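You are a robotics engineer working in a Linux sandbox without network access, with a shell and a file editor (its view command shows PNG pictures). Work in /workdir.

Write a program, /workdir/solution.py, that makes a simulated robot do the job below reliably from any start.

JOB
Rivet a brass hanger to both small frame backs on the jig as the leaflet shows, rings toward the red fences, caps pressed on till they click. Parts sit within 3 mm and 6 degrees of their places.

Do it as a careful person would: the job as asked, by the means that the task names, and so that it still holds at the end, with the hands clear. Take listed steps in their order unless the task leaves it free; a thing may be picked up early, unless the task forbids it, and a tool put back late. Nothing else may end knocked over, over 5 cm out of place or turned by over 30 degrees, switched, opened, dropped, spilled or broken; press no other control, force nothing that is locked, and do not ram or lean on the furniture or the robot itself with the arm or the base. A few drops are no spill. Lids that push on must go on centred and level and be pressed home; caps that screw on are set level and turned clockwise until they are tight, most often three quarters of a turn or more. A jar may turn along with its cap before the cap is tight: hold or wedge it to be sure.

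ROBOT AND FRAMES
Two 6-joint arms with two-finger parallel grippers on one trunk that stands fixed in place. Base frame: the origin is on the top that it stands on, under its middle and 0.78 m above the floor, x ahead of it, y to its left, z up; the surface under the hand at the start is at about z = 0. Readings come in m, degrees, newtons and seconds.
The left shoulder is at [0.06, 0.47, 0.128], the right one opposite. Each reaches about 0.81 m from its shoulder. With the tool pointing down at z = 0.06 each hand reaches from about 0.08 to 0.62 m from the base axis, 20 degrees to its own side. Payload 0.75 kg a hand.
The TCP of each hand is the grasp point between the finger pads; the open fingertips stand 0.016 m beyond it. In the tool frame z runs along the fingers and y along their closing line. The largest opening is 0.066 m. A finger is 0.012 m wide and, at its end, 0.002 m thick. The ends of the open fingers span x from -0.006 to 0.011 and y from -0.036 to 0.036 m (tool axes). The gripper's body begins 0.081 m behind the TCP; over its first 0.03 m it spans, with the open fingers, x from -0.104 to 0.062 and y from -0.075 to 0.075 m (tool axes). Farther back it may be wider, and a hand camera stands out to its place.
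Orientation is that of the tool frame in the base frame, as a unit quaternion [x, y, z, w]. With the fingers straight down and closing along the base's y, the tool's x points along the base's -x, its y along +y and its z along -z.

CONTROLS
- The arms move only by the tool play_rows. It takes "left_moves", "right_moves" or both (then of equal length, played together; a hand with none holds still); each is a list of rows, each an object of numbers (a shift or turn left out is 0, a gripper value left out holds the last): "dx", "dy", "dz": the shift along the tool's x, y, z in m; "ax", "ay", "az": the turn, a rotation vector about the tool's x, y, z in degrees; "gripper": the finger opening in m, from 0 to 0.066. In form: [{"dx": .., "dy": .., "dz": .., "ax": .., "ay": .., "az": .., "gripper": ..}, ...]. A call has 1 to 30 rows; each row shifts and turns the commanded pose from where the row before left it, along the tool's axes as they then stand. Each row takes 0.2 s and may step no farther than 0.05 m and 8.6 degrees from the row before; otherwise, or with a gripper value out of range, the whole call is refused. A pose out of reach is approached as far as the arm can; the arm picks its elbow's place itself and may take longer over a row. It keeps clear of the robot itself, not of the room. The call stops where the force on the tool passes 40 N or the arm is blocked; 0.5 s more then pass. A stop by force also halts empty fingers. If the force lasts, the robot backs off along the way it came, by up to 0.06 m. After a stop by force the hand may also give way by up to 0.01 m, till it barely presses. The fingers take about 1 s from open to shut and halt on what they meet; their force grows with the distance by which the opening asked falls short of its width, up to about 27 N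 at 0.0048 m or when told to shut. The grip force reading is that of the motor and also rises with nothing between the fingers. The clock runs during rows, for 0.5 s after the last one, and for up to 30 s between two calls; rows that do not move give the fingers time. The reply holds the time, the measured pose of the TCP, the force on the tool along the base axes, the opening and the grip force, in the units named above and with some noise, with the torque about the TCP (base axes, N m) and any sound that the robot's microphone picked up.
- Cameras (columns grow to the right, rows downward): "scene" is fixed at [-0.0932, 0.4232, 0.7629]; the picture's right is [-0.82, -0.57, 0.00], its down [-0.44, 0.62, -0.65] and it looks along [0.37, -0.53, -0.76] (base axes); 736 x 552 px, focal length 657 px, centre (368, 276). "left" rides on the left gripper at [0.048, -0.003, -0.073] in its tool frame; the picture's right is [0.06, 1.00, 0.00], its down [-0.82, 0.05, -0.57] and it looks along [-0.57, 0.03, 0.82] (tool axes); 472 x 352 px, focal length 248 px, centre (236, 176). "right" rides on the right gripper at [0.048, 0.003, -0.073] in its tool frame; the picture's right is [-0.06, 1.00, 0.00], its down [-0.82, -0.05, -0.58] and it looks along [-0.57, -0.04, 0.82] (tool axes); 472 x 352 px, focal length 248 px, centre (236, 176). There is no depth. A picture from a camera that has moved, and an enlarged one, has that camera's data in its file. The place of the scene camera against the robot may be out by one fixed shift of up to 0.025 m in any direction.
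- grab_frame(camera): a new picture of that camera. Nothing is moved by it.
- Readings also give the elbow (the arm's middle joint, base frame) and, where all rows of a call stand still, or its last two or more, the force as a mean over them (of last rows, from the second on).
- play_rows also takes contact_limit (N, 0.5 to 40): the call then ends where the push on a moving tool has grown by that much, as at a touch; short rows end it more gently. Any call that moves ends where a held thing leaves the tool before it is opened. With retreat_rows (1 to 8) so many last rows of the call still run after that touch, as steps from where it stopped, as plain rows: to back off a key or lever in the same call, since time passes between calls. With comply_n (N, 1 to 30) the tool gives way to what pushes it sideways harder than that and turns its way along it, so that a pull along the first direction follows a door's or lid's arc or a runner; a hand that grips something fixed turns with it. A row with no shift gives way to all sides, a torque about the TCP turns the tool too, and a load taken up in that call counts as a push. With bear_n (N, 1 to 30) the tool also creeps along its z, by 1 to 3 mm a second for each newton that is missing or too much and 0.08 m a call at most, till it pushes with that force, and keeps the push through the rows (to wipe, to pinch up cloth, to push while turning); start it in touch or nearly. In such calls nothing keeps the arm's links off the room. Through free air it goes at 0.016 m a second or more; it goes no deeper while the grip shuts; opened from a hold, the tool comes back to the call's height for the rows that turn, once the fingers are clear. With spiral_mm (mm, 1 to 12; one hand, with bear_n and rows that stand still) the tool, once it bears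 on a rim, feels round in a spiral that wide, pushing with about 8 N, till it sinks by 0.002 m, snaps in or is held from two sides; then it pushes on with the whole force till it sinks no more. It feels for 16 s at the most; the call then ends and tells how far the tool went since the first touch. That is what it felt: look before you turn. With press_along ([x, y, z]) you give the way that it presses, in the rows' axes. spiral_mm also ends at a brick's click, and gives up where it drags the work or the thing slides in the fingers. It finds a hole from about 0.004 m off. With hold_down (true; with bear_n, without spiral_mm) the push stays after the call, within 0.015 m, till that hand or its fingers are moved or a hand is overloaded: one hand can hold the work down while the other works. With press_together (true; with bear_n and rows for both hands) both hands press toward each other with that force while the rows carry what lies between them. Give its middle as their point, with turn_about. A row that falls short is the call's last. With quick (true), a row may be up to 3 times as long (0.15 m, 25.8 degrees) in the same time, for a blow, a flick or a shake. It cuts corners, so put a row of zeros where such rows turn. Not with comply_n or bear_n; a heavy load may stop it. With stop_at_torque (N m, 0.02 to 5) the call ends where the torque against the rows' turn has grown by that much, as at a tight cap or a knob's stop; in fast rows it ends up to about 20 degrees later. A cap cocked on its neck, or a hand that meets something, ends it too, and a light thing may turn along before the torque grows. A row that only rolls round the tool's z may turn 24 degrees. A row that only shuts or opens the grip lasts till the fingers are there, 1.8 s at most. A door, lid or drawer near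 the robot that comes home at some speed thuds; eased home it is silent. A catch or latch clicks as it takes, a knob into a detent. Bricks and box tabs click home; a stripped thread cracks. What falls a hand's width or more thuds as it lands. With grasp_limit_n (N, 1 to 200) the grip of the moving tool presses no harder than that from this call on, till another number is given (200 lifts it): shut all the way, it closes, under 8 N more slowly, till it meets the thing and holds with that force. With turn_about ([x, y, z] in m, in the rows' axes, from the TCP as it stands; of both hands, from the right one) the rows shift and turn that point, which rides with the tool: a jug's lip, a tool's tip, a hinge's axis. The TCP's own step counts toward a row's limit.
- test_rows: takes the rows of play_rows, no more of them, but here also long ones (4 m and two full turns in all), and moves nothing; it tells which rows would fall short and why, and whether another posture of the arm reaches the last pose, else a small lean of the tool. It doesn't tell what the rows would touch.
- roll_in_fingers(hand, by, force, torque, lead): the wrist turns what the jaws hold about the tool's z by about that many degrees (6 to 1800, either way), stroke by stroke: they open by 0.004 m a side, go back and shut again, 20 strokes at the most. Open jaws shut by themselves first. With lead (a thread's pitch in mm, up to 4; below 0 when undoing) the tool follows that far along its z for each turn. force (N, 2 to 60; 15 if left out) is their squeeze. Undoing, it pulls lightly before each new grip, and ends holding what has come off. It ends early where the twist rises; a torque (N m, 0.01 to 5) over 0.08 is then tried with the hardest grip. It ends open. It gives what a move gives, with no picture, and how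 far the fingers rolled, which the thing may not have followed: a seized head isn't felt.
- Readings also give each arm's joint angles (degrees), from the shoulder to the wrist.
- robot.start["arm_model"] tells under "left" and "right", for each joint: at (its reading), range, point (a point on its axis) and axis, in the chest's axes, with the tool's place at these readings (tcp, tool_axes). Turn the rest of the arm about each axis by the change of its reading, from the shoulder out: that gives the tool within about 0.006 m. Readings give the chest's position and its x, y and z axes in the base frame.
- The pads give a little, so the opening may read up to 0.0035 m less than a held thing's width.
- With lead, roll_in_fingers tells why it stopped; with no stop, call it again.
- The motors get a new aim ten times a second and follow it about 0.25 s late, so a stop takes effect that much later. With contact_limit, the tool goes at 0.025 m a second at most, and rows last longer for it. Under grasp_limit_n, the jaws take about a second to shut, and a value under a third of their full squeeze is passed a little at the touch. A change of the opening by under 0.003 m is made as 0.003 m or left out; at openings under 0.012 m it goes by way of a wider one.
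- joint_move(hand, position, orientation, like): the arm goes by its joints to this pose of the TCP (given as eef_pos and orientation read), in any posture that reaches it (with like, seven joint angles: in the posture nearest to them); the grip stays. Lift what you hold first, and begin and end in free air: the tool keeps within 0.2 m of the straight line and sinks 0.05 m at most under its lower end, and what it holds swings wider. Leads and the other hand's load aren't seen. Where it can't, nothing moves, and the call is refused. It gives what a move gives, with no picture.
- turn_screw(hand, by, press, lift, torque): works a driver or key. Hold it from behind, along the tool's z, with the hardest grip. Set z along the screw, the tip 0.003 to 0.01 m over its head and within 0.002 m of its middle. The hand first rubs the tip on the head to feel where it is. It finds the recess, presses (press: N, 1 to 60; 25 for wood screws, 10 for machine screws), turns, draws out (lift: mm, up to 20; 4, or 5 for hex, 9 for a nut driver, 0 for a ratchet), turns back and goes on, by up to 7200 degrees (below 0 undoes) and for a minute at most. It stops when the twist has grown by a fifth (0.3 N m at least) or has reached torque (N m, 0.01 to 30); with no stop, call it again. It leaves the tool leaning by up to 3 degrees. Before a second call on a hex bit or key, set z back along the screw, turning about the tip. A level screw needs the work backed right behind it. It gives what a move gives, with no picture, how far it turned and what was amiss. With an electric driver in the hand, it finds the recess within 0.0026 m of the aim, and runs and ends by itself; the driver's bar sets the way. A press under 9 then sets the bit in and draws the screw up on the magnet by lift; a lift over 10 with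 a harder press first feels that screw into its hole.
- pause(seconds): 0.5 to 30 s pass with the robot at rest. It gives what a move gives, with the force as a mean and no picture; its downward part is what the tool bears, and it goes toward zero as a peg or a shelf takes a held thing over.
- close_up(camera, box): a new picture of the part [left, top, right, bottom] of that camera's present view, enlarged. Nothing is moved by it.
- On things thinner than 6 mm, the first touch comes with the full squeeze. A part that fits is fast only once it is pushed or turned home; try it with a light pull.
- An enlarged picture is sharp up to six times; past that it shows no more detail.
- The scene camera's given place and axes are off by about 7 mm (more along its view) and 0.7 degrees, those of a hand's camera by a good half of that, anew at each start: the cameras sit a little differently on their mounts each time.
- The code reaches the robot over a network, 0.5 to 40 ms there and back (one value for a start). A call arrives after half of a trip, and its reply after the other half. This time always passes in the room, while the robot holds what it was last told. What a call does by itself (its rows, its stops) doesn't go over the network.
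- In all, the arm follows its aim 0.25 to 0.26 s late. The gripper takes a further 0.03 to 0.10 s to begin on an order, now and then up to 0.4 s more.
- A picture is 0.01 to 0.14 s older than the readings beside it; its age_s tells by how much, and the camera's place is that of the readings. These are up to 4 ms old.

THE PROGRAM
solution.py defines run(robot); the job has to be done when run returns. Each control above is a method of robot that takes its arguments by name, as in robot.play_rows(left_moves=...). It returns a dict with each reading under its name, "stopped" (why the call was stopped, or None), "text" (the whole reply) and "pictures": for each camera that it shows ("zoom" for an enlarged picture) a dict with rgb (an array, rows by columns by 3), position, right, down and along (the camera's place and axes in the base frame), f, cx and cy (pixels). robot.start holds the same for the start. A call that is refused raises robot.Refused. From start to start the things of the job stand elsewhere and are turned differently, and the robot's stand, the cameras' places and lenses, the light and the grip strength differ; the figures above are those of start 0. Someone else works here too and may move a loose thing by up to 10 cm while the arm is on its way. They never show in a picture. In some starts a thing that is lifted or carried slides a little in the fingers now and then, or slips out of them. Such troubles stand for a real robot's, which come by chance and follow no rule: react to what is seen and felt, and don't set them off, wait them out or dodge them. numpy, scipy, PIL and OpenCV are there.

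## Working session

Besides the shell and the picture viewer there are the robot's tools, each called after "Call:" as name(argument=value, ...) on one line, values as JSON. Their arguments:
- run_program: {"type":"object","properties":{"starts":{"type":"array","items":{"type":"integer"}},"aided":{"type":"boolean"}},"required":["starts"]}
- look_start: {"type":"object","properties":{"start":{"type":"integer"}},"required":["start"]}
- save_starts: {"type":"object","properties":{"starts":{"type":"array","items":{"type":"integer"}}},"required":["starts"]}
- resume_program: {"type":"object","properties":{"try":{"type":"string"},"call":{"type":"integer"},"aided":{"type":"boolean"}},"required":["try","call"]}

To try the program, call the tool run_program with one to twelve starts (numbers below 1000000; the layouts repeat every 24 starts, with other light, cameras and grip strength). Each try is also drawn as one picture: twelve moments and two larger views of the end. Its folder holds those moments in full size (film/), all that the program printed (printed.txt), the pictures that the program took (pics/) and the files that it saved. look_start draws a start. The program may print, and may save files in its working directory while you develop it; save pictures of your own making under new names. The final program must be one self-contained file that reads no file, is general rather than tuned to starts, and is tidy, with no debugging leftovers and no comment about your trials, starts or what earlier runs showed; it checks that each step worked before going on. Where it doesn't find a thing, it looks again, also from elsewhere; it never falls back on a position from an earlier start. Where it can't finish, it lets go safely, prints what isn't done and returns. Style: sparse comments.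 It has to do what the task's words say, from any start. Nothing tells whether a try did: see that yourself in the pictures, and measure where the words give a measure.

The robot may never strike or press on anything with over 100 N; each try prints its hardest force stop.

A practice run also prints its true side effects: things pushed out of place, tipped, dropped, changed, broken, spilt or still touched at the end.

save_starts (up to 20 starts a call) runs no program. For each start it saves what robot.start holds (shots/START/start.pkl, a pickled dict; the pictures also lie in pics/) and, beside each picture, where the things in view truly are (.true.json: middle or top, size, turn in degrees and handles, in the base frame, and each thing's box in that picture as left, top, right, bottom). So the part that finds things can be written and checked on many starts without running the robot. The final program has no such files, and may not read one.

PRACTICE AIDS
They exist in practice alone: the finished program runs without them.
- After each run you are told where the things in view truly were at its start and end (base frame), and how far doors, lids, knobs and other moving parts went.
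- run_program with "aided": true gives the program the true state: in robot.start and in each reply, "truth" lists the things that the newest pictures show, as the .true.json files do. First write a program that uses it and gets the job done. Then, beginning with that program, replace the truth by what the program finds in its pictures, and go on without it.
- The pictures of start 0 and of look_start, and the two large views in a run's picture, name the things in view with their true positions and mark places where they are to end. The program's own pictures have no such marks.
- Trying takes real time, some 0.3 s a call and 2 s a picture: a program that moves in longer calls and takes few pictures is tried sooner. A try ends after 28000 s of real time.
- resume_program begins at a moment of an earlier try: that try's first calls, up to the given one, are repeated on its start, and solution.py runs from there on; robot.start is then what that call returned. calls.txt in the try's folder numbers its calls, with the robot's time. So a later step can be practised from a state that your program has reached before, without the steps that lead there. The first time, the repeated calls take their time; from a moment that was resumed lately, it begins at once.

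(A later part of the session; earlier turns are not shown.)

```bash
cd /workdir && cat dev/backs.py dev/job.py
```

```text
def fit_outline(arm, view, T):
    """Refine the pose of a back by its outline in a whole view and its hole in an enlarged one; gives how clear the hole is."""
    near = arm.zoom(apply(T, BACK.hole), 0.02)
    sharp, hole = recognise(near, HOLE, [T @ spot(*BACK.hole)], 0.007, LEVEL)
    keep_view("watch", near, ("hole", hole, sharp))
    T, rim = tip_at(T[:3, :3], hole[:3, 3], BACK.hole), HOLE.edges(spot(*BACK.hole), None)
    for final, reaches in ((False, (10, 8, 6, 4, 3)), (True, (3, 2, 2))):
        sides = BACK.edges(np.eye(4), apply(inv(T), view.T[:3, 3]), final)
        model = lambda x, v: carried(T @ nudge(x), sides if v is view else rim)
        T = T @ nudge(fit_edges([view, near], model, (0.005, 0.005, 0.005, 0.05, 0.1, 0.1), reaches)[0])
    keep_view("watch", view, ("frame back", T, sharp))
    return sharp, T


def see_back(room, arm):
    """The pose of this side's back, which lies near where it last was; its hole tells the ends apart."""
    x, y = room.loose["back", arm.sign][0][:2, 3]
    look_at(room, vec(x, y, BACK_Z), 0.27, [arm], (-90, -60, 90))
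    view = arm.look()
    places = patch(x - 0.02, x + 0.02, y - 0.02, y + 0.02, ANVIL_Z, 0.015)
    score, T = recognise(view, BACK, [pose(turn(Z, a), P) for a in range(0, 180, 4) for P in places], 0.008, FLAT)
    keep_view("watch", view, ("frame back", T, score))
    ends = [T, T @ pose(turn(Z, 180), np.zeros(3))]
    holes = [watch(arm, HOLE, E @ spot(*BACK.hole), 0.002 if on_stand(T, arm.sign) else 0.008, LEVEL)[0] for E in ends]
    T = ends[np.argmax(holes)]
    log("back", round(score, 2), np.round(holes, 2), T[:3, 3] * 1e3, round(heading(T[:3, 0]), 1))
    if score < 0.25 or max(holes) < 0.25:
        raise Trouble("the frame back is not to be seen")
    T = T if on_stand(T, arm.sign) else fit_outline(arm, view, T)[1]
    room.loose["back", arm.sign] = slab(T)
    return T


def on_stand(T, side):
    return abs(T[0, 3]) < 0.05 and abs(T[1, 3] - side * STAND_Y) < 0.025


def stand_place(side):
    """How a back lies ready on its stand: hole toward the fences, near end turned away from the shoulder."""
    return pose(turn(Z, 16 * side), (-0.004, side * (STAND_Y + 0.003), ANVIL_Z))


def swing_back(room, arm, T, goal, angle):
    """Turn a back on its stand: one finger pins it near the middle while the other pushes its long edge."""
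    way, middle, plans = np.sign(angle), apply(T, BACK.middle), []
    for finger, side in itertools.product((1, -1), (0, 180)):
        first, poses = heading(T[:3, 0]) + side - 48 * way, []
        for t in np.linspace(0, 1, 4 + int(abs(angle) / 6)):
            about = turn(Z, first + t * (1.08 * angle + 6 * way))
            pin = middle + t * (goal - middle) + 0.013 * about @ X - 0.005 * Z
            poses.append(tip_at(about @ turn(Y, 4.5) @ facing(90 * finger), pin, TIP + finger * 0.034 * Y))
        path = [arm.posture(poses[0])]
        for P in poses:
            path.append(None if path[-1] is None else arm.solve(P, path[-1]))
        if path[-1] is not None:
            drift = turn(Z, heading(T[:3, 0]) + side + angle / 2) @ Y * angle * 1.5e-4
            cost = np.linalg.norm(middle + drift - goal) + 0.001 * np.abs(np.array(path)[:, 5]).max()
            plans.append((cost, poses[0], path[1:]))
    for _, first, path in sorted(plans, key=lambda p: p[0]):
        if room.reach(arm, shifted(first, 0.025 * Z), first, grip=OPEN):
            arm.move(shifted(first, 0.009 * Z), 0.01)
            arm.follow(arm.line(first, 0.003) + path[1:], free=False)
            log("turned", round(angle), gap(arm.tool(path[-1]), arm.tool())[:3] * 1e3, arm.force)
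            return arm.move(shifted(arm.tool(), 0.025 * Z), 0.008)
    raise Trouble("the frame back cannot be turned round")


def square_back(room, arm):
    """Have this side's back lie ready on its stand; gives its pose."""
    place = stand_place(arm.sign)
    for _ in range(9):
        T = see_back(room, arm)
        angle = heading(T[:3, :3].T @ place[:3, 0])
        if not on_stand(T, arm.sign):
            take_back(room, arm, T, place)
            put_back(room, arm, place)
        elif abs(angle) < 7 and np.abs(gap(place, T)[:2]).max() < 0.011:
            return T
        else:
            swing_back(room, arm, T, apply(place, BACK.middle), angle / np.ceil(abs(angle) / 65 + 1e-9))
    raise Trouble("the frame back will not lie square")


def edge_grips(room, arm, T, goal):
    """Level grips on the near end of a back that also serve at its goal, the best first."""
    options = []
    for across, yaw, roll in itertools.product((-0.032, -0.016, 0, 0.016, 0.032), range(-35, 36, 5), (-90, 90)):
        G = tip_at(facing(yaw, 83, roll), vec(-0.07, across, 0.026))
        lever, fingers = abs(np.cross(apply(G, TIP), G[:3, 2])[2]), apply(T @ G, finger_points(OPEN))
        if lever > 0.03 or min(distance(fingers, solid).min() for solid in room.fixed) < 0.003:
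            continue
        poses = [place @ shifted(G, -back * G[:3, 2]) for place in (goal, T) for back in (0.04, 0)]
        joints = [arm.posture(P) for P in poses]
        if all(q is not None for q in joints):
            free = min([0.012] + [room.body_room(P) for P in poses] + [0.002 + room.arm_room(arm, q) / 3 for q in joints])
            options += [(0.2 * lever + 3e-5 * abs(yaw) - free, T @ G)] * int(free > 0.003)
    return [G for _, G in sorted(options, key=lambda o: o[0])]


def take_back(room, arm, T, goal):
    """Pinch the overhanging end of a back and lift it."""
    for G in edge_grips(room, arm, T, goal):
        before = shifted(G, -0.04 * G[:3, 2] - 0.005 * Z)
        if room.reach(arm, shifted(before, 0.03 * Z), before, G, grip=OPEN):
            break
    else:
        raise Trouble("the end of the frame back is out of reach")
    arm.follow(arm.line(before, 0.01))
    arm.move(G, 0.01)
    log("in", gap(G, arm.tool())[:3] * 1e3, np.degrees(gap(G, arm.tool())[3:]), np.degrees(arm.q), apply(inv(T) @ G, TIP) * 1e3)
    if arm.grip(0) < 0.001:
        raise Trouble("the fingers missed the frame back")
    tips = apply(arm.tool(), TIP)
    R = rot(np.cross(T[:3, 2], arm.tool()[:3, 1] * np.sign(G[2, 1]))) @ T[:3, :3]
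    H = inv(arm.tool()) @ tip_at(R, tips, apply(inv(T), tips) * (1, 1, 0) + 0.0015 * Z)
    del room.loose["back", arm.sign]
    arm.held = BACK, H
    arm.move(shifted(arm.tool(), 0.02 * Z), 0.01)


def over_rivet(room, H, tip, yaw=0):
    """The tool pose that has a held back's hole at a rivet's tip, sloping no more than keeps the hand off the bench."""
    for slope in np.arange(6, 20, 0.5):
        R = turn(Z, yaw) @ turn(Y, slope)
        lowest = tip_at(R, tip * (1, 1, 0) + ANVIL_Z * Z, vec(POCKET_X, 0, 0.05 * np.radians(-slope)))
        if room.body_room(lowest @ inv(H)) > 0.008:
            break
    return tip_at(R, tip, BACK.hole) @ inv(H)


def see_held_back(arm, watcher, span):
    view, T = watcher.look(), arm.tool() @ arm.held[1]
    score, T = recognise(view, BACK, [T @ pose(turn(Z, a), np.zeros(3)) for a in range(-12, 13, 2)], span, FREE)
    sharp, T = fit_outline(watcher, view, T)
    log("held", round(score, 2), round(sharp, 2), gap(arm.tool() @ arm.held[1], T)[:3] * 1e3, np.degrees(rotvec(T[:3, :3])), "hole", apply(T, BACK.hole) * 1e3)
    if score < 0.35 or sharp < 0.25:
        raise Trouble("the frame back is not seen in the hand")
    arm.held = BACK, inv(arm.tool()) @ T
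    return arm.held[1]


def let_down(room, arm):
    """Open, so that the end of the back sinks on the lower finger, and draw away."""
    T = arm.tool() @ arm.held[1]
    room.loose["back", arm.sign] = slab(pose(turn(Z, heading(T[:3, 0])), vec(*T[:2, 3], ANVIL_Z)))
    arm.grip(OPEN)
    arm.held = None
    clear = shifted(arm.tool(), min(0, 0.074 - apply(arm.tool(), TIP)[2]) * Z)
    arm.move(shifted(clear, -0.04 * clear[:3, 2] - 0.005 * Z), 0.01)
    arm.move(shifted(arm.tool(), 0.03 * Z), 0.01)


def put_back(room, arm, place):
    G = over_rivet(room, arm.held[1], apply(place, BACK.hole) + 0.008 * Z, heading(place[:3, 0]))
    room.travel(arm, shifted(G, 0.018 * Z))
    arm.follow(arm.line(G, 0.006), free=False)
    let_down(room, arm)


def uncover(room, side):
    """Lay this side's back on its empty anvil, so as to get at what is under it."""
    arm, place = room.arms[side < 0], spot(-0.007, side * ANVIL_Y, ANVIL_Z)
    if on_stand(room.loose["back", side][0], side):
        room.park(room.other(arm))
        take_back(room, arm, square_back(room, arm), place)
        put_back(room, arm, place)


def lay_back(room, arm, watcher, tip):
    """Thread a held back on to a rivet, guided by the other hand's camera."""
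    aim = vec(min(tip[0], POCKET_X) - 0.0002, *tip[1:])
    room.travel(arm, shifted(over_rivet(room, arm.held[1], aim), 0.018 * Z))
    for k in range(5):
        H = see_held_back(arm, watcher, 0.015)
        arm.move(shifted(over_rivet(room, H, aim), 0.011 * Z), 0.01)
        if k == 0:
            continue
        at = arm.poise(shifted(over_rivet(room, H, aim), 0.003 * Z), apply(H, BACK.hole), 0.002, 5e-4, 1)
        arm.follow([at(0), at(-0.0025), at(-0.005)], free=False)
        score, stub = watch(watcher, CROWN, spot(*tip), 0.002, LEVEL)
        sharp, seen = watch(watcher, HOLE, arm.tool() @ H @ spot(*BACK.hole), 0.004, LEVEL)
        log("down", (apply(arm.tool() @ H, BACK.hole) - tip) * 1e3, "stub", round(score, 2), (stub[:3, 3] - tip) * 1e3, "hole", round(sharp, 2), (seen[:3, 3] - tip) * 1e3)
        if min(score, sharp) > 0.4 and np.hypot(*gap(stub, seen)[:2]) < 0.0017:
            return let_down(room, arm)
        arm.move(shifted(arm.tool(), 0.012 * Z), 0.006)
    raise Trouble("the frame back does not go over the rivet")


def station(side, z):
    return spot(POCKET_X, side * ANVIL_Y, z)


def turning_spots(room, side):
    """Level places on the stands and anvils within reach of a hand that can serve this side."""
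    P = np.array([(x, y, 0) for x, y in ((0, STAND_Y), (-0.025, ANVIL_Y), (-0.025, -ANVIL_Y), (0, -STAND_Y))])
    P[:, 2] = room.level(P)
    return P[int(side < 0):]


def seek(room, shape, side):
    """Find a part: on this side of the jig and round where it was lost, then under the back, then anywhere."""
    home, trail = vec(0.11 if shape is CAP else -0.06, 0.24 * side), vec(9, 9) if room.trail is None else room.trail
    taken = [(station(-side, 0)[:3, 3], 0.035)] + [(vec(0, -side * POST_Y, 0), 0.02)] * (shape is HANGER)
    barren = [(P, 0.01) for P, _ in room.misses if len(room.missed(P)) > 2]
    near = lambda P: (bell(P, home, (0.08, 0.13)) + 0.05) * (P[..., 1] * side > -0.05) + 20 * bell(P, trail, 0.06)
    T = Search(room, near).find(shape, taken + barren)
    if T is None:
        if shape is RIVET:
            uncover(room, side)
        T = Search(room, lambda P: 0.08 + 5 * bell(P, vec(0, side * STAND_Y), 0.06)).find(shape, taken)
    if T is None:
        raise Trouble(f"no {shape.name} is to be found")
    return T


def fetch(room, shape, side, P):
    """Get a small part into a hand that can stand it upright at P; gives the arm, its pose there and the tool's axes."""
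    T = seek(room, shape, side)
    for _ in range(6):
        C = apply(T, shape.middle)
        log("found", C * 1e3, round(tilt(T)))
        overhang = distance(vec(*C[:2], ANVIL_Z), room.loose["back", side]) < (0.04 if room.missed(C) else 0.004)
        if shape is RIVET and overhang and C[2] < ANVIL_Z:
            uncover(room, side)
        arm, H = pick(room, shape, T, P)
        if shape is RIVET and not on_stand(room.loose["back", side][0], side):
            room.trail = set_aright(room, arm, shape, H, [vec(-0.07, side * 0.305, BOARD_Z)])
            square_back(room, room.arms[side < 0])
        else:
            R = upright_hold(room, arm, shape, H, P, arm.width)[1]
            if R is not None:
                return arm, H, R
            room.trail = set_aright(room, arm, shape, H, turning_spots(room, side))
        score, T = identify(room, look_at(room, room.trail, 0.13), shape, room.trail, 0.012)
        if score < 0.2:
            T = seek(room, shape, side)
    raise Trouble(f"the {shape.name} will not stand upright")


def inspect(room, shape, T, spread):
    """Look closely at a part that should be at T; gives how well it fits, its pose and how far off it is."""
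    score, seen = watch(look_at(room, apply(T, shape.middle), 0.14), shape, T, 0.004, spread)
    log("inspect", shape.name, round(score, 2), gap(T, seen)[:3] * 1e3, np.degrees(rotvec(seen[:3, :3])))
    return score, seen, np.hypot(*gap(T, seen)[:2])


def set_rivet(room, side):
    rim = station(side, ANVIL_Z)
    arm, H, R = fetch(room, RIVET, side, rim[:3, 3])
    set_on(room, arm, RIVET, H, R, POCKET, rim, 0.003)


def rivet_is_set(room, side):
    score, T, off = inspect(room, RIVET, station(side, ANVIL_Z - 0.002), (0.002, 0.002, 0.0003, 0.15, 0.15, 1e-5))
    return score > 0.35 and off < 0.0025 and tilt(T) < 4


def set_back(room, side):
    arm, watcher = room.arms[::side]
    T = square_back(room, arm)
    look_at(room, vec(0.01, side * ANVIL_Y, TIP_Z), 0.24, [watcher], (-90, -60, -120))
    sight_jig(watcher, watcher.look(), False, room.in_sight)
    score, tip = watch(watcher, STUB, station(side, TIP_Z), 0.003, LEVEL)
    log("tip", round(score, 2), tip[:3, 3] * 1e3)
    if score < 0.3 and not rivet_is_set(room, side):
        carry_out(room, side, set_rivet, rivet_is_set)
    if score < 0.3:
        raise Trouble("the rivet is not to be seen in its pocket")
    take_back(room, arm, T, spot(0, side * ANVIL_Y, ANVIL_Z))
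    lay_back(room, arm, watcher, tip[:3, 3])


def back_is_set(room, side):
    home = spot(0, side * ANVIL_Y, ANVIL_Z)
    arm = look_at(room, vec(0, side * ANVIL_Y, BACK_Z), 0.25, yaws=(-90, -60, -120))
    view = arm.look()
    score, T = recognise(view, BACK, [home], 0.005, FREE)
    sharp, tip = watch(arm, CROWN, station(side, TIP_Z), 0.003, LEVEL)
    log("inspect back", round(score, 2), gap(home, T)[:3] * 1e3, np.degrees(rotvec(T[:3, :3])), round(sharp, 2), tip[:3, 3] * 1e3)
    return min(score, sharp) > 0.4 and np.linalg.norm(gap(home, T)[:3]) < 0.006 and tilt(T) < 2.8


def set_hanger(room, side):
    post, tip = spot(PEG_X, side * POST_Y, POST_Z), station(side, TIP_Z)
    room.loose.pop(("hanger", side), None)
    score, T, _ = inspect(room, HANGER, post, FLAT)
    if score < 0.35:
        room.trail = post[:3, 3] if room.trail is None else room.trail
        T = seek(room, HANGER, side)
    arm, H = pick(room, HANGER, T, tip[:3, 3])
    R = upright_hold(room, arm, HANGER, H, tip[:3, 3], arm.width)[1]
    if R is None:
        raise Trouble("the hanger cannot be brought to the rivet in this grip")
    set_on(room, arm, HANGER, H, R, STUB, tip, 0.0062)


def hanger_is_set(room, side):
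    score, T, off = inspect(room, HANGER, station(side, BACK_Z), FREE)
    return score > 0.35 and off < 0.003 and T[2, 3] < BACK_Z + 0.004 and tilt(T) < 8 and abs(heading(T[:3, 0])) < 8


def set_cap(room, side):
    tip = station(side, TIP_Z)
    arm, H, R = fetch(room, CAP, side, tip[:3, 3] - 0.006 * Z)
    room.clicks[side] = arm.clicks
    set_on(room, arm, CAP, H, R, STUB, tip, 0.007)


def see_cap(room, side):
    """The top of the cap on this side's rivet, or None."""
    score, T, off = inspect(room, CAP, station(side, TIP_Z - 0.0065), (0.002, 0.002, 0.0005, 0.05, 0.05, 1e-5))
    return apply(T, (0, 0, 0.01)) if score > 0.3 and off < 0.003 and tilt(T) < 12 else None


def cap_is_set(room, side):
    return see_cap(room, side) is not None


def press_cap(room, side):
    """Bear on the cap with the shut fingertips, harder step by step, till it clicks."""
    top = see_cap(room, side)
    if top is None:
        carry_out(room, side, set_cap, cap_is_set)
        raise Trouble("the cap was not on its rivet")
    arm = min(room.arms[side < 0:], key=lambda arm: np.linalg.norm(arm.tool()[:3, 3] - top))
    options = [(strain(room, arm, tip_at(facing(yaw), top), 0, 0), yaw) for yaw in range(0, 360, 30)]
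    for _, yaw in sorted(o for o in options if o[0] is not None):
        G = tip_at(facing(yaw), top)
        room.park(room.other(arm))
        if room.reach(arm, shifted(G, 0.015 * Z), G, grip=0):
            break
    else:
        raise Trouble("the cap cannot be pressed")
    at = arm.poise(G, TIP, 0.002, 6e-4)
    arm.follow([at(0), at(-0.002)], free=False)
    for force in (8, 14, 19, 24, 28, 32, 34):
        if arm.clicks > room.clicks[side] or arm.press(TIP, force):
            break
        log("press", force, (apply(arm.tool(), TIP) - top) * 1e3, arm.force)
    arm.move(shifted(arm.tool(), 0.025 * Z), 0.008)


def cap_is_home(room, side):
    return room.arms[0].clicks > room.clicks[side] and cap_is_set(room, side)


def put_down(room, arm):
    """Set down what a hand holds, on a level place if there is a way to one."""
    shape, H = arm.held
    if shape is BACK:
        return put_back(room, arm, stand_place(arm.sign))
    lowest = np.vstack([apply(arm.tool() @ H, shape.points), apply(arm.tool(), finger_points(arm.width))])[:, 2].min()
    foot = vec(*apply(arm.tool() @ H, shape.middle)[:2], lowest - 0.001)
    for P in sorted(turning_spots(room, 1), key=lambda P: np.linalg.norm(P - foot)):
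        G = shifted(arm.tool(), P - foot)
        if room.reach(arm, shifted(G, 0.015 * Z), G):
            room.trail = P
            arm.follow(arm.line(G, 0.005), free=False)
            break
    release(arm)


def recover(room):
    """After a mishap: set down what is held or note where it was lost, and get the hands free."""
    for arm in room.arms:
        shape, H = arm.held or (None, None)
        try:
            if shape:
                room.trail = (arm.tool() @ H)[:3, 3]
                if arm.grip(0, 200 if shape is BACK else 15) > 0.001:
                    put_down(room, arm)
            arm.held = None
            if room.hand_room(arm.tool(), arm.width) < 0.015:
                release(arm)
        except Trouble as trouble:
            print(trouble)
            log("TROUBLE in recover", trouble)
            arm.held = None
            arm.grip(min(OPEN, arm.width + SPARE))
        if shape is BACK:
            room.loose.setdefault(("back", arm.sign), slab(spot(*room.trail[:2], ANVIL_Z)))


def carry_out(room, side, action, check):
    """Repeat an action till it is seen to have worked, from one side or another."""
    room.trail = None
    for _ in range(6):
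        log("-----", action.__name__, side)
        for stage in (action, check, check):
            try:
                if stage(room, side) and stage is check:
                    return True
            except Trouble as trouble:
                print(trouble)
                log("TROUBLE", trouble, [f.name for f in traceback.extract_tb(trouble.__traceback__)][1:])
                recover(room)
    return False


STEPS = (((-1, 1), [("rivet in its pocket", set_rivet, rivet_is_set)]),
         ((1, -1), [("frame back on the rivet", set_back, back_is_set)]),
         ((1, -1), [("hanger on the rivet", set_hanger, hanger_is_set)]),
         ((-1, 1), [("cap on the rivet", set_cap, cap_is_set), ("cap pressed home", press_cap, cap_is_home)]))


def run(robot):
    robot = Recorder(robot)
    room = Room([Arm(robot, "left"), Arm(robot, "right")])
    undone = {side: [name for _, steps in STEPS for name, _, _ in steps] for side in (1, -1)}
    try:
        prepare(room)
        for sides, steps in STEPS:
            for side, (name, action, check) in itertools.product(sides, steps):
                if undone[side][0] == name and carry_out(room, side, action, check):
                    undone[side].remove(name)
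        for arm in room.arms:
            room.park(arm)
    except Trouble as trouble:
        print(trouble)
        log("TROUBLE in run", trouble)
    for arm in room.arms:
        if undone[arm.sign]:
            print(f"Not done on the {arm.side}: {', '.join(undone[arm.sign])}.")
    log("END", undone)
```

```bash
cd /workdir && cat tools/lg.sh; cat tools/lib.py; cat tools/watch.py; cat tools/sub.py; grep -n "set_cap" runs/024_start20/log.txt; awk '/set_cap/{f=1} f' runs/024_start20/log.txt | cut -c1-170 | head -230
```

```text
#!/bin/bash
r=$1; shift
for s in "$@"; do echo "== $s"; grep -v "sight \|resync\|offsets\|skip\|^  File\|^    \|^Traceback\|^$" /workdir/runs/${r}_start$s/log.txt | cut -c1-200; done
import os,pickle,json,sys
from PIL import Image
for f in os.environ.get('MODS','geo const arm vis').split():
    exec(compile(open(f'/workdir/dev/{f}.py').read(),f'/workdir/dev/{f}.py','exec'))
np.set_printoptions(precision=2, suppress=True, linewidth=200)
log=print
def loadpic(path):
    path=path.replace('.png','')
    c=json.load(open(path+'.json')); c['rgb']=np.array(Image.open(path+'.png').convert('RGB')); return c
def draw(view,Ms,scale=1,cols=((0,255,255),(255,0,255),(255,255,0),(0,255,0))):
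    im=cv2.resize(view.rgb.astype(np.uint8),None,fx=scale,fy=scale,interpolation=cv2.INTER_CUBIC)
    for M,col in zip(Ms,cols*9):
        for u in view.project(np.atleast_2d(M)[:,:3]):
            if abs(u).max()<1e4: cv2.circle(im,tuple((((u+.5)*scale-.5)*16).round().astype(int)),12,col,-1,cv2.LINE_AA,4)
    return im
def sheet(ims,out='/tmp/a.png',cols=3,w=None):
    if w: ims=[cv2.resize(i,(w,int(i.shape[0]*w/i.shape[1])),interpolation=cv2.INTER_AREA) for i in ims]
    H=max(i.shape[0] for i in ims);W=max(i.shape[1] for i in ims)
    M=np.zeros((H*((len(ims)+cols-1)//cols),W*cols,3),np.uint8)
    for k,i in enumerate(ims): M[k//cols*H:k//cols*H+i.shape[0],k%cols*W:k%cols*W+i.shape[1]]=i
    Image.fromarray(M).save(out)
def unpickle(path):
    out=[]
    with open(path,'rb') as f:
        while True:
            try: out.append(pickle.load(f))
            except EOFError: return out
def kept(run,name): return [(n,t) for n,k,t in unpickle(f'/workdir/runs/{run}/kept.pkl') if k==name]
_P={}
def picfile(run,n):
    import glob
    if run not in _P:
        R=unpickle(f'/workdir/runs/{run}/record.pkl')
        calls=[i for i in range(1,len(R)) if R[i][2].get('pictures')]
        files=[f for f in sorted(glob.glob(f'/workdir/runs/{run}/pics/*.png'),key=lambda f:int(f.split('/')[-1].split('_')[0])) if '/000_' not in f]
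        if len(files)!=len(calls): print('mismatch',len(files),len(calls))
        _P[run]=dict(zip(calls,files))
    return _P[run][n]
def kview(run,n,d):
    v=View.__new__(View); v.__dict__.update(d)
    v.rgb=np.array(Image.open(picfile(run,n)).convert('RGB'),np.float32) if d['rgb'] is None else cv2.imdecode(d['rgb'],1).astype(np.float32); return v
def offline(s,jx=None):
    class Rb: start=pickle.load(open(f'/workdir/shots/{s}/start.pkl','rb'))
    room=Room([Arm(Rb,'left'),Arm(Rb,'right')])
    for a in room.arms:
        a.base=pose(np.eye(3),(-(jx or (0.335 if s in(7,9,12,19) else 0.285)),0.06,0))
        a.q=a.posture(a.base @ pose(facing(0), (0.26, a.sign * 0.41, 0.22)))
    return room
keep=lambda *a:None
keep_view=keep
import os; os.environ['MODS']=os.environ.get('MODS','geo const arm vis shapes plan small backs search')
exec(open('/workdir/tools/lib.py').read())
S={getattr(v,'name',None):v for v in list(globals().values()) if hasattr(v,'edges') and not isinstance(v,type)}
ims=[]
for a in sys.argv[1:]:
    run,*rng=a.split(':'); lo,hi=(map(int,rng) if rng else (0,9999))
    for n,k,t in unpickle(f'/workdir/runs/{run}/kept.pkl'):
        if k in('watch','side') and lo<=n<=hi:
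            d,e=t; v=kview(run,n,d); name,T,sc=e or (0,0,0)
            im=draw(v,[(S[name] if name in S else Ring(name)).edges(T,v.T[:3,3])] if e else [],1)
            cv2.putText(im,f'{run[4:]} {n} {sc:.2f}',(5,20),0,.7,(255,255,255),2); ims.append(im)
print(len(ims)); sheet(ims[:20],cols=4,w=440)
def sub(f,a,b):
    f='/workdir/dev/'+f; s=open(f).read(); assert s.count(a)==1,(f,a,s.count(a)); open(f,'w').write(s.replace(a,b))
def subdef(f,name,new):
    """replace a whole top-level def/class or method"""
    import ast
    p='/workdir/dev/'+f; s=open(p).read()
    ns=[n for n in ast.walk(ast.parse(s)) if isinstance(n,(ast.FunctionDef,ast.ClassDef)) and n.name==name]
    assert len(ns)==1,(f,name,len(ns))
    L=s.split('\n'); L[ns[0].lineno-1:ns[0].end_lineno]=new.strip('\n').split('\n'); open(p,'w').write('\n'.join(L))
157:[343] ----- set_cap -1
185:[397] ----- set_cap 1
691:[1306] TROUBLE no cap is to be found ['set_cap', 'fetch', 'seek']
695:[1313] ----- set_cap 1
1151:[2118] TROUBLE no cap is to be found ['set_cap', 'fetch', 'seek']
1155:[2124] ----- set_cap 1
1207:[2215] TROUBLE the fingers missed the cap ['set_cap', 'fetch', 'pick']
1210:[2223] ----- set_cap 1
[343] ----- set_cap -1
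[345] resync right [ 0.6   0.46 -0.1  -0.61  0.61  0.97]
[345] survey right [ -44.61 -230.23  251.5 ] 0
[348] identify cap [0.23 0.24] [ 70.78 -68.57  58.11] 90 hanger z79 t1 d6
[349] identify cap [0.37 0.16] [128.92  18.68  17.  ] 0 cap z17 t0 d9
[351] resync right [-0.09 -1.27  1.28  0.52 -0.92  0.06]
[352] identify cap [0.58 0.33] [128.28  17.99  17.  ] 0 cap z17 t0 d1
[352] found [128.28  17.99  17.  ] 0
[356] pick right cap 0 180 0 False 25 [-0.  0.  0.] seen 0.55 [-0.91 -0.18  0.24]
[357] poise 0 [-0.3  -0.17  0.15] elbow 54
[358] at [ 0.84 -0.56  0.51]
[360] in hand 0.69 0.0132 [ 0.42  0.15 -0.08] free 0.70 [ 0.24 -0.    0.52] [0. 0. 0.] cap z17 t0 d1 z17
[361] resync right [-0.02 -0.92  0.15 -0.02 -0.05  0.47]
[362] in hand 0.7 0.0132 [ 0.07 -0.01 -0.09] free 0.72 [0.25 0.   0.46] [-0.  0.  0.] cap z34 t1 d1 z34
[366] target 0.41 [0.27 1.04 0.01]
[367] in hand 0.7 0.013 [ 0.16 -0.02 -0.07] free 0.71 [-0.11 -0.17  0.47] [ 0. -0. -0.] cap z88 t1 d1 z88
[373] poise 4 [ 0.14 -0.05 -0.33] elbow 91
[375] in hand 0.68 0.013 [ 0.01  0.   -0.09] free 0.69 [-0.14 -0.23  0.55] [ 0. -0. -0.] rivet z53 t2 d1 z59
[375] down [ 0.58  0.74 -6.64] 0.1 [-5.08 -6.65  1.48]
[380] inspect cap 0.71 [1.03 1.22 0.22] [ 0.43 -0.61 -0.  ]
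[380] ----- press_cap -1
[383] inspect cap 0.64 [0.21 1.19 0.03] [ 0.59 -0.11  0.  ]
[389] poise 3 [-0.28  0.12 -0.15] elbow 91
[391] press 8 [ 0.6   0.24 -0.04] [2.63 3.56 7.63]
[392] press 14 [ 0.29  0.35 -0.29] [ 1.35  1.54 11.78]
[393] REPLY None snap
[393] press 19 [-0.03 -0.18 -1.22] [ 0.97  0.84 16.8 ]
[397] inspect cap 0.7 [ 0.08  0.55 -0.52] [ 0.42 -0.52 -0.  ]
[397] ----- set_cap 1
[399] resync right [ 1.31  0.71 -0.05 -1.15  0.1   1.41]
[401] survey left [  8.19 229.41 243.83] 0
[404] identify cap [0.19 0.15] [228.88 179.56   0.1 ] 90 -
[405] identify cap [0.15 0.13] [160.96 469.59   0.11] 90 -
[406] identify cap [0.4 0.2] [ 69.04 370.57   0.11] 90 cap z0 t90 d2
[409] identify cap [0.21 0.1 ] [ 69.84 369.97   0.08] 90 cap z0 t90 d3
[412] identify cap [0.31 0.14] [ 69.61 369.23   0.11] 90 cap z0 t90 d3
[412] found [ 69.61 369.23   0.11] 90
[416] pick left cap 90 1 15 True 21 [ 0.  0. -0.] seen 0.33 [ 0.15  0.39 -0.  ]
[417] poise 0 [ 0.35  0.12 -0.6 ] elbow 130
[418] at [-0.5   0.08  0.38]
[420] in hand 0.16 0.0098 [-2.05  2.6   0.52] free 0.45 [-0.49 -1.46  0.68] [-3. -0. -4.] cap z0 t91 d2 z0
[422] in hand 0.34 0.0098 [-2.07  1.51  0.53] free 0.39 [-0.5  -0.37  0.65] [-3. -0. -3.] cap z0 t91 d1 z26
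[427] poise 2 [ 0.25 -1.07  0.16] elbow 93
[428] aright 90 [-0.    0.21  0.06] [ 0.   -0.12  0.48]
[433] identify cap [0.17 0.1 ] [  2.31 206.57  55.08] 90 cap z69 t90 d3
[436] survey left [109.64 228.49 249.29] 180
[440] identify cap [0.29 0.16] [  1.56 206.7   55.1 ] 90 cap z69 t90 d1
[441] identify cap [0.23 0.14] [ 52.63 190.51  55.1 ] 90 -
[442] identify cap [0.14 0.  ] [41.32 68.37 58.1 ] 90 rivet z53 t0 d6
[443] identify cap [0.2  0.13] [ 49.66 222.41  55.1 ] 90 -
[444] identify cap [0.18 0.12] [-41.42 224.78  55.1 ] 90 -
[445] identify cap [0.19 0.12] [-41.47 224.84  55.1 ] 90 -
[449] identify cap [0.15 0.  ] [  2.48 206.61  55.07] 90 cap z69 t90 d2
[452] identify cap [0.23 0.11] [  2.43 206.18  55.08] 90 cap z69 t90 d2
[454] survey left [  5.8  285.86 250.04] -45
[457] identify cap [0.17 0.14] [229.94 177.54   0.1 ] 90 -
[458] identify cap [0.18 0.14] [ 54.81 173.72  19.1 ] 90 -
[459] identify cap [0.14 0.  ] [ 84.68 108.63  58.1 ] 90 -
[460] identify cap [0.22 0.13] [ 54.15 214.37  19.1 ] 90 -
[461] identify cap [0.12 0.  ] [171.48 126.33   7.1 ] 90 -
[462] identify cap [0.37 0.42] [85.61 31.05 25.1 ] 90 hanger z84 t0 d2
[463] identify cap [0.14 0.  ] [116.37  41.84  19.1 ] 90 -
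[466] survey left [  5.27 171.29 248.13] -180
[469] identify cap [0.18 0.14] [-46.41 185.48  55.1 ] 90 -
[470] identify cap [0.16 0.12] [-95.33 118.45  25.1 ] 90 -
[471] identify cap [0.15 0.17] [-46.96 220.13  55.1 ] 90 -
[472] identify cap [0.14 0.  ] [-60.46 176.56  19.1 ] 90 -
[473] identify cap [0.16 0.16] [-103.13  111.21   25.1 ] 90 -
[475] identify cap [0.08 0.  ] [-129.79  352.76    7.1 ] 90 -
[477] resync left [ 0.04 -0.44  0.97 -0.35 -0.46  0.48]
[477] survey left [161.25 226.55 251.39] 179
[481] identify cap [0.14 0.  ] [ 48.67 189.17  55.1 ] 90 -
[482] identify cap [0.13 0.  ] [-78.94 123.36  25.1 ] 90 -
[483] identify cap [0.1 0. ] [43.92 69.61 58.1 ] 90 rivet z53 t0 d6
[484] identify cap [0.18 0.13] [-39.04 223.81  55.1 ] 90 -
[485] identify cap [0.15 0.  ] [-77.42 181.21  19.1 ] 90 -
[486] identify cap [0.17 0.1 ] [-24.13 301.67  19.1 ] 90 -
[490] identify cap [0.17 0.12] [-50.66 223.05  55.1 ] 90 -
[493] identify cap [0.18 0.17] [-47.89 227.45  55.1 ] 90 -
[495] survey left [ 58.27 229.01 248.21] 0
[498] identify cap [0.17 0.15] [226.61 180.07   0.1 ] 90 -
[499] identify cap [0.26 0.16] [143.24 206.59  19.1 ] 90 -
[500] identify cap [0.14 0.  ] [218.03 210.19   0.09] 90 -
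[501] identify cap [0.14 0.  ] [265.45 182.39   0.11] 90 -
[502] identify cap [0.19 0.17] [149.69 271.01   0.1 ] 90 -
[503] identify cap [0.13 0.  ] [170.49 122.93   7.1 ] 90 -
[504] identify cap [0.09 0.  ] [156.88 459.7    0.1 ] 90 -
[507] identify cap [0.19 0.15] [146.64 206.11   7.1 ] 90 -
[510] identify cap [0.24 0.15] [147.52 205.02   7.1 ] 90 -
[513] survey left [ 55.86 172.85 250.23] -180
[516] identify cap [0.14 0.  ] [-58.98 174.74  17.  ] 0 -
[517] identify cap [0.15 0.  ] [-58.96 174.82  17.  ] 0 -
[518] identify cap [0.15 0.12] [-43.17 185.32  55.1 ] 90 -
[519] identify cap [0.15 0.  ] [-21.89 300.81  19.1 ] 90 -
[520] identify cap [0.1 0. ] [-61.71 127.06  25.1 ] 90 -
[522] identify cap [0.14 0.  ] [-100.15  109.93   25.1 ] 90 -
[526] survey left [109.76 286.02 250.98] 90
[529] identify cap [0.14 0.  ] [160.13 471.69   0.1 ] 90 -
[531] identify cap [0.19 0.16] [ 72.34 435.65   0.1 ] 90 -
[532] identify cap [0.16 0.12] [ 57.01 427.56   7.1 ] 90 -
[533] identify cap [0.13 0.  ] [-106.87  400.35    7.1 ] 90 -
[534] identify cap [0.15 0.12] [-80.23 374.21   7.1 ] 90 -
[539] identify cap [0.14 0.  ] [ 72.41 435.11   0.1 ] 90 -
[542] identify cap [0.16 0.13] [ 69.58 436.55   0.1 ] 90 -
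[545] survey left [-149.26  229.54  246.83] 0
[548] identify cap [0.18 0.16] [-56.87 191.68  55.1 ] 90 -
[550] identify cap [0.12 0.  ] [-104.32  430.97    7.1 ] 90 -
[551] identify cap [0.2  0.14] [-50.99 226.24  55.1 ] 90 -
[552] identify cap [0.13 0.  ] [-112.37  101.17   23.  ] 0 -
[553] identify cap [0.12 0.  ] [-88.21 429.69   7.1 ] 90 -
[554] identify cap [0.16 0.1 ] [-136.84  330.18   19.1 ] 90 -
[557] identify cap [0.19 0.13] [-49.36 226.43  55.1 ] 90 -
[560] identify cap [0.22 0.15] [-48.29 225.11  55.1 ] 90 -
[564] resync right [ 0.13 -1.07 -0.23  0.27 -0.01  0.1 ]
[564] survey right [  7.91 -56.56 241.05] 90
[567] identify cap [0.23 0.31] [37.74 58.02 58.1 ] 90 rivet z53 t0 d4
[568] identify cap [0.23 0.14] [49.92 57.49 58.11] 90 rivet z70 t1 d7
[569] identify cap [0.2  0.18] [67.88 54.54 58.1 ] 90 hanger z84 t0 d12
[570] identify cap [0.12 0.  ] [148.85  10.3    7.1 ] 90 -
[571] identify cap [0.15 0.  ] [114.92  61.87  19.1 ] 90 -
[572] identify cap [0.16 0.13] [216.11 117.01   5.  ] 0 -
[573] identify cap [0.13 0.  ] [171.88  96.87   7.1 ] 90 -
[575] resync right [-0.03 -1.04  2.22 -0.03 -1.32  0.06]
[576] identify cap [0.21 0.19] [50.47 63.24 58.1 ] 90 rivet z70 t1 d6
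[579] identify cap [0.18 0.22] [50.13 58.41 58.1 ] 90 rivet z70 t1 d6
[581] resync right [ 1.23  1.11 -1.47 -1.64  1.47  0.88]
[583] survey left [-96.14 343.38 247.63] 0
[586] identify cap [0.18 0.14] [ 47.49 347.7    7.1 ] 90 -
[587] identify cap [0.18 0.15] [ 47.59 347.05   7.1 ] 90 -
[589] identify cap [0.13 0.  ] [ 47.3  430.71   7.1 ] 90 -
[590] identify cap [0.18 0.13] [ 11.89 302.74  19.1 ] 90 hanger z27 t0 d14
[591] identify cap [0.1 0. ] [  1.14 449.5    7.1 ] 90 -
[592] identify cap [0.16 0.12] [ 64.52 345.48   7.1 ] 90 -
[594] survey left [ 56.59 226.15 249.23] -45
[597] identify cap [0.18 0.15] [227.61 179.75   0.1 ] 90 -
[598] identify cap [0.13 0.  ] [99.65 77.95 25.1 ] 90 -
[599] identify cap [0.19 0.14] [52.55 68.5  58.1 ] 90 hanger z54 t0 d5
[600] identify cap [0.26 0.15] [143.74 206.12  19.09] 90 -
[601] identify cap [0.17 0.14] [165.61 120.48   7.09] 90 -
[602] identify cap [0.16 0.16] [170.52 122.     7.1 ] 90 -
[603] identify cap [0.19 0.19] [38.35 71.09 58.09] 90 rivet z53 t0 d5
[606] identify cap [0.2  0.12] [147.97 205.2    7.1 ] 90 -
[609] identify cap [0.24 0.16] [147.53 205.14   7.1 ] 90 -
[611] resync left [-0.63  0.42 -0.2   1.05  0.27 -1.05]
[611] survey left [-98.99 229.33 251.79] -135
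[614] identify cap [0.15 0.  ] [-86.06 107.42  58.1 ] 90 -
[615] identify cap [0.2  0.15] [-100.39  114.24   25.1 ] 90 -
[616] identify cap [0.11 0.  ] [-109.6   106.87   25.1 ] 90 -
[617] identify cap [0.17 0.13] [-92.78 131.04  25.1 ] 90 -
[618] identify cap [0.12 0.  ] [-107.76   83.15   25.1 ] 90 -
[619] identify cap [0.07 0.  ] [-289.03   60.25    7.1 ] 90 -
[620] identify cap [0.04 0.  ] [-249.29   34.5     7.1 ] 90 -
[624] identify cap [0.16 0.14] [-99.82 115.8   25.11] 90 -
[627] identify cap [0.2  0.14] [-100.57  113.42   25.1 ] 90 -
[629] resync left [ 0.47 -0.29 -0.1  -1.12  0.29  0.82]
[629] survey left [109.41 343.27 247.9 ] 45
[632] identify cap [0.1 0. ] [160.71 464.92   0.1 ] 90 -
[634] identify cap [0.09 0.  ] [246.69 463.2    0.1 ] 90 -
[642] resync left [-0.33 -0.04  0.09  0.86  0.25 -0.98]
[642] survey left [-96.16 228.13 250.53] 136
[645] identify cap [0.17 0.11] [-92.34 425.79   7.1 ] 90 -
[646] identify cap [0.19 0.1 ] [-97.92 448.17   7.1 ] 90 -
[647] identify cap [0.13 0.  ] [-42.77 447.2    7.1 ] 90 -
[648] identify cap [0.11 0.  ] [-191.76  421.13    7.1 ] 90 -
[650] identify cap [0.11 0.  ] [-56.29 419.89   7.1 ] 90 -
[655] identify cap [0.02 0.  ] [-95.74 436.1    4.99] 180 -
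[657] resync left [-0.09 -0.96 -0.03 -0.19 -0.19  0.38]
[659] survey right [ 109.92 -114.57  243.96] 90
[662] identify cap [0.21 0.21] [68.55 54.91 58.11] 90 hanger z84 t0 d9
[663] identify cap [0.16 0.17] [146.93  -5.63   7.1 ] 90 -
[664] identify cap [0.17 0.14] [205.22   7.6    7.1 ] 90 -
[665] identify cap [0.13 0.  ] [ 94.19 -32.    25.1 ] 90 -
[668] identify cap [0.13 0.  ] [147.25  10.39   7.1 ] 90 -
[670] resync right [-0.3  -1.19  1.98  0.2  -1.29  0.17]
[671] identify cap [0.16 0.15] [66.52 56.65 58.1 ] 90 hanger z84 t0 d12
[673] resync right [ 0.14  0.02 -0.86 -0.17  0.43 -0.14]
[674] identify cap [0.16 0.21] [68.41 54.79 58.1 ] 90 hanger z84 t0 d12
[676] resync right [ 1.19  1.18 -0.7  -1.45  0.7   1.19]
[679] resync left [-0.08 -1.09  2.07  0.64 -1.09 -0.39]
[679] survey left [162.72 170.08 251.  ] -180
[683] identify cap [0.14 0.  ] [-38.14 220.    55.1 ] 90 -
[684] identify cap [0.15 0.  ] [ 49.81 220.15  55.1 ] 90 -
[685] identify cap [0.13 0.  ] [ 80.22 126.46  19.1 ] 90 -
[686] identify cap [0.14 0.  ] [-73.65 175.67  19.1 ] 90 -
[687] identify cap [0.17 0.11] [ 99.94 114.13  25.1 ] 90 -
[688] identify cap [0.2  0.15] [73.99 61.38 58.1 ] 90 hanger z84 t0 d6
[691] resync left [ 0.02 -2.41  4.51  0.46 -1.88  0.35]
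[692] identify cap [0.14 0.  ] [69.79 66.25 58.1 ] 90 hanger z84 t0 d4
[694] resync left [-0.15  0.2  -1.08 -0.14 -0.19 -0.14]
[695] identify cap [0.17 0.16] [70.54 54.76 56.  ] 0 hanger z84 t0 d4
[697] survey left [-96.69 115.77 249.68] -90
[700] identify cap [0.39 0.23] [91.73 43.99 58.1 ] 90 cap z17 t0 d12
[703] resync left [-0.   -2.57  2.45 -0.15 -1.09 -0.01]
[705] resync left [-0.04  0.19  2.56 -0.09 -1.93  0.48]
[707] resync left [ 0.   -0.62 -1.97 -0.05  1.57 -0.38]
[710] resync left [-0.05  1.23 -0.02  0.3   0.   -0.09]
[713] identify cap [0.21 0.16] [93.51 44.13 58.11] 90 -
[716] identify cap [0.14 0.  ] [95.31 20.08 25.1 ] 90 -
[719] resync left [-0.07  1.57 -0.37  0.3   0.35 -0.03]
[719] survey left [-149.66  346.27  253.68] 90
[722] identify cap [0.17 0.15] [-134.88  430.07    7.1 ] 90 -
[723] identify cap [0.17 0.21] [-134.87  430.04    7.1 ] 90 -
[724] identify cap [0.16 0.15] [-192.06  421.7     7.1 ] 90 -
[725] identify cap [0.15 0.13] [-137.26  445.11    7.1 ] 90 -
[726] identify cap [0.15 0.  ] [-134.37  448.58    7.1 ] 90 -
[727] identify cap [0.16 0.15] [-88.12 423.82   7.1 ] 90 -
[732] identify cap [0.19 0.12] [-136.48  434.08    7.1 ] 90 -
[735] resync left [-0.26 -1.1   1.02  0.3  -0.76 -0.03]
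[735] survey left [-98.53  -2.15 244.76] 135
[738] identify cap [0.16 0.2 ] [-341.76   98.35    7.1 ] 90 -
[739] identify cap [0.17 0.13] [-50.75 185.    55.1 ] 90 -
[740] identify cap [0.12 0.  ] [-109.4   103.77   19.1 ] 90 -
[741] identify cap [0.2 0.2] [-306.36  114.25    7.09] 90 -
[742] identify cap [0.17 0.11] [-50.67 210.07  55.1 ] 90 -
[743] identify cap [0.15 0.14] [-99.86 108.99  25.1 ] 90 -
[744] identify cap [0.16 0.13] [-86.12  99.32  58.1 ] 90 -
[748] identify cap [0.13 0.  ] [-51.34 222.11  55.1 ] 90 -
[751] identify cap [0.02 0.  ] [-49.94 219.27  53.  ] 0 -
[753] survey left [108.71 400.22 246.84] -135
[756] identify cap [0.2  0.09] [-23.54 303.2   19.1 ] 90 -
[757] identify cap [0.16 0.14] [-126.38  432.71    7.1 ] 90 -
[758] identify cap [0.35 0.16] [  1.87 207.51  55.09] 90 -
[762] identify cap [0.14 0.  ] [  2.54 206.48  55.06] 90 cap z69 t90 d2
[765] identify cap [0.23 0.11] [  2.73 206.19  55.08] 90 cap z69 t90 d2
[767] survey left [ 56.47 113.46 249.96] -45
[770] identify cap [0.15 0.  ] [151.46  21.44   5.01] 0 -
[771] identify cap [0.17 0.14] [147.19   8.11   7.1 ] 90 -
[772] identify cap [0.16 0.14] [227.02 176.11  -2.  ] 0 -
[773] identify cap [0.16 0.17] [149.72  22.67   7.1 ] 90 -
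[774] identify cap [0.19 0.14] [144.03   8.6   19.11] 90 -
```

```bash
cd /workdir && export OMP_NUM_THREADS=1 && python3 tools/watch.py 024_start20:406:420 024_start20:433:433 024_start20:440:441 024_start20:449:452 024_start20:499:499 024_start20:700:700 024_start20:758:765 024_start20:609:609
```

```text
16
```

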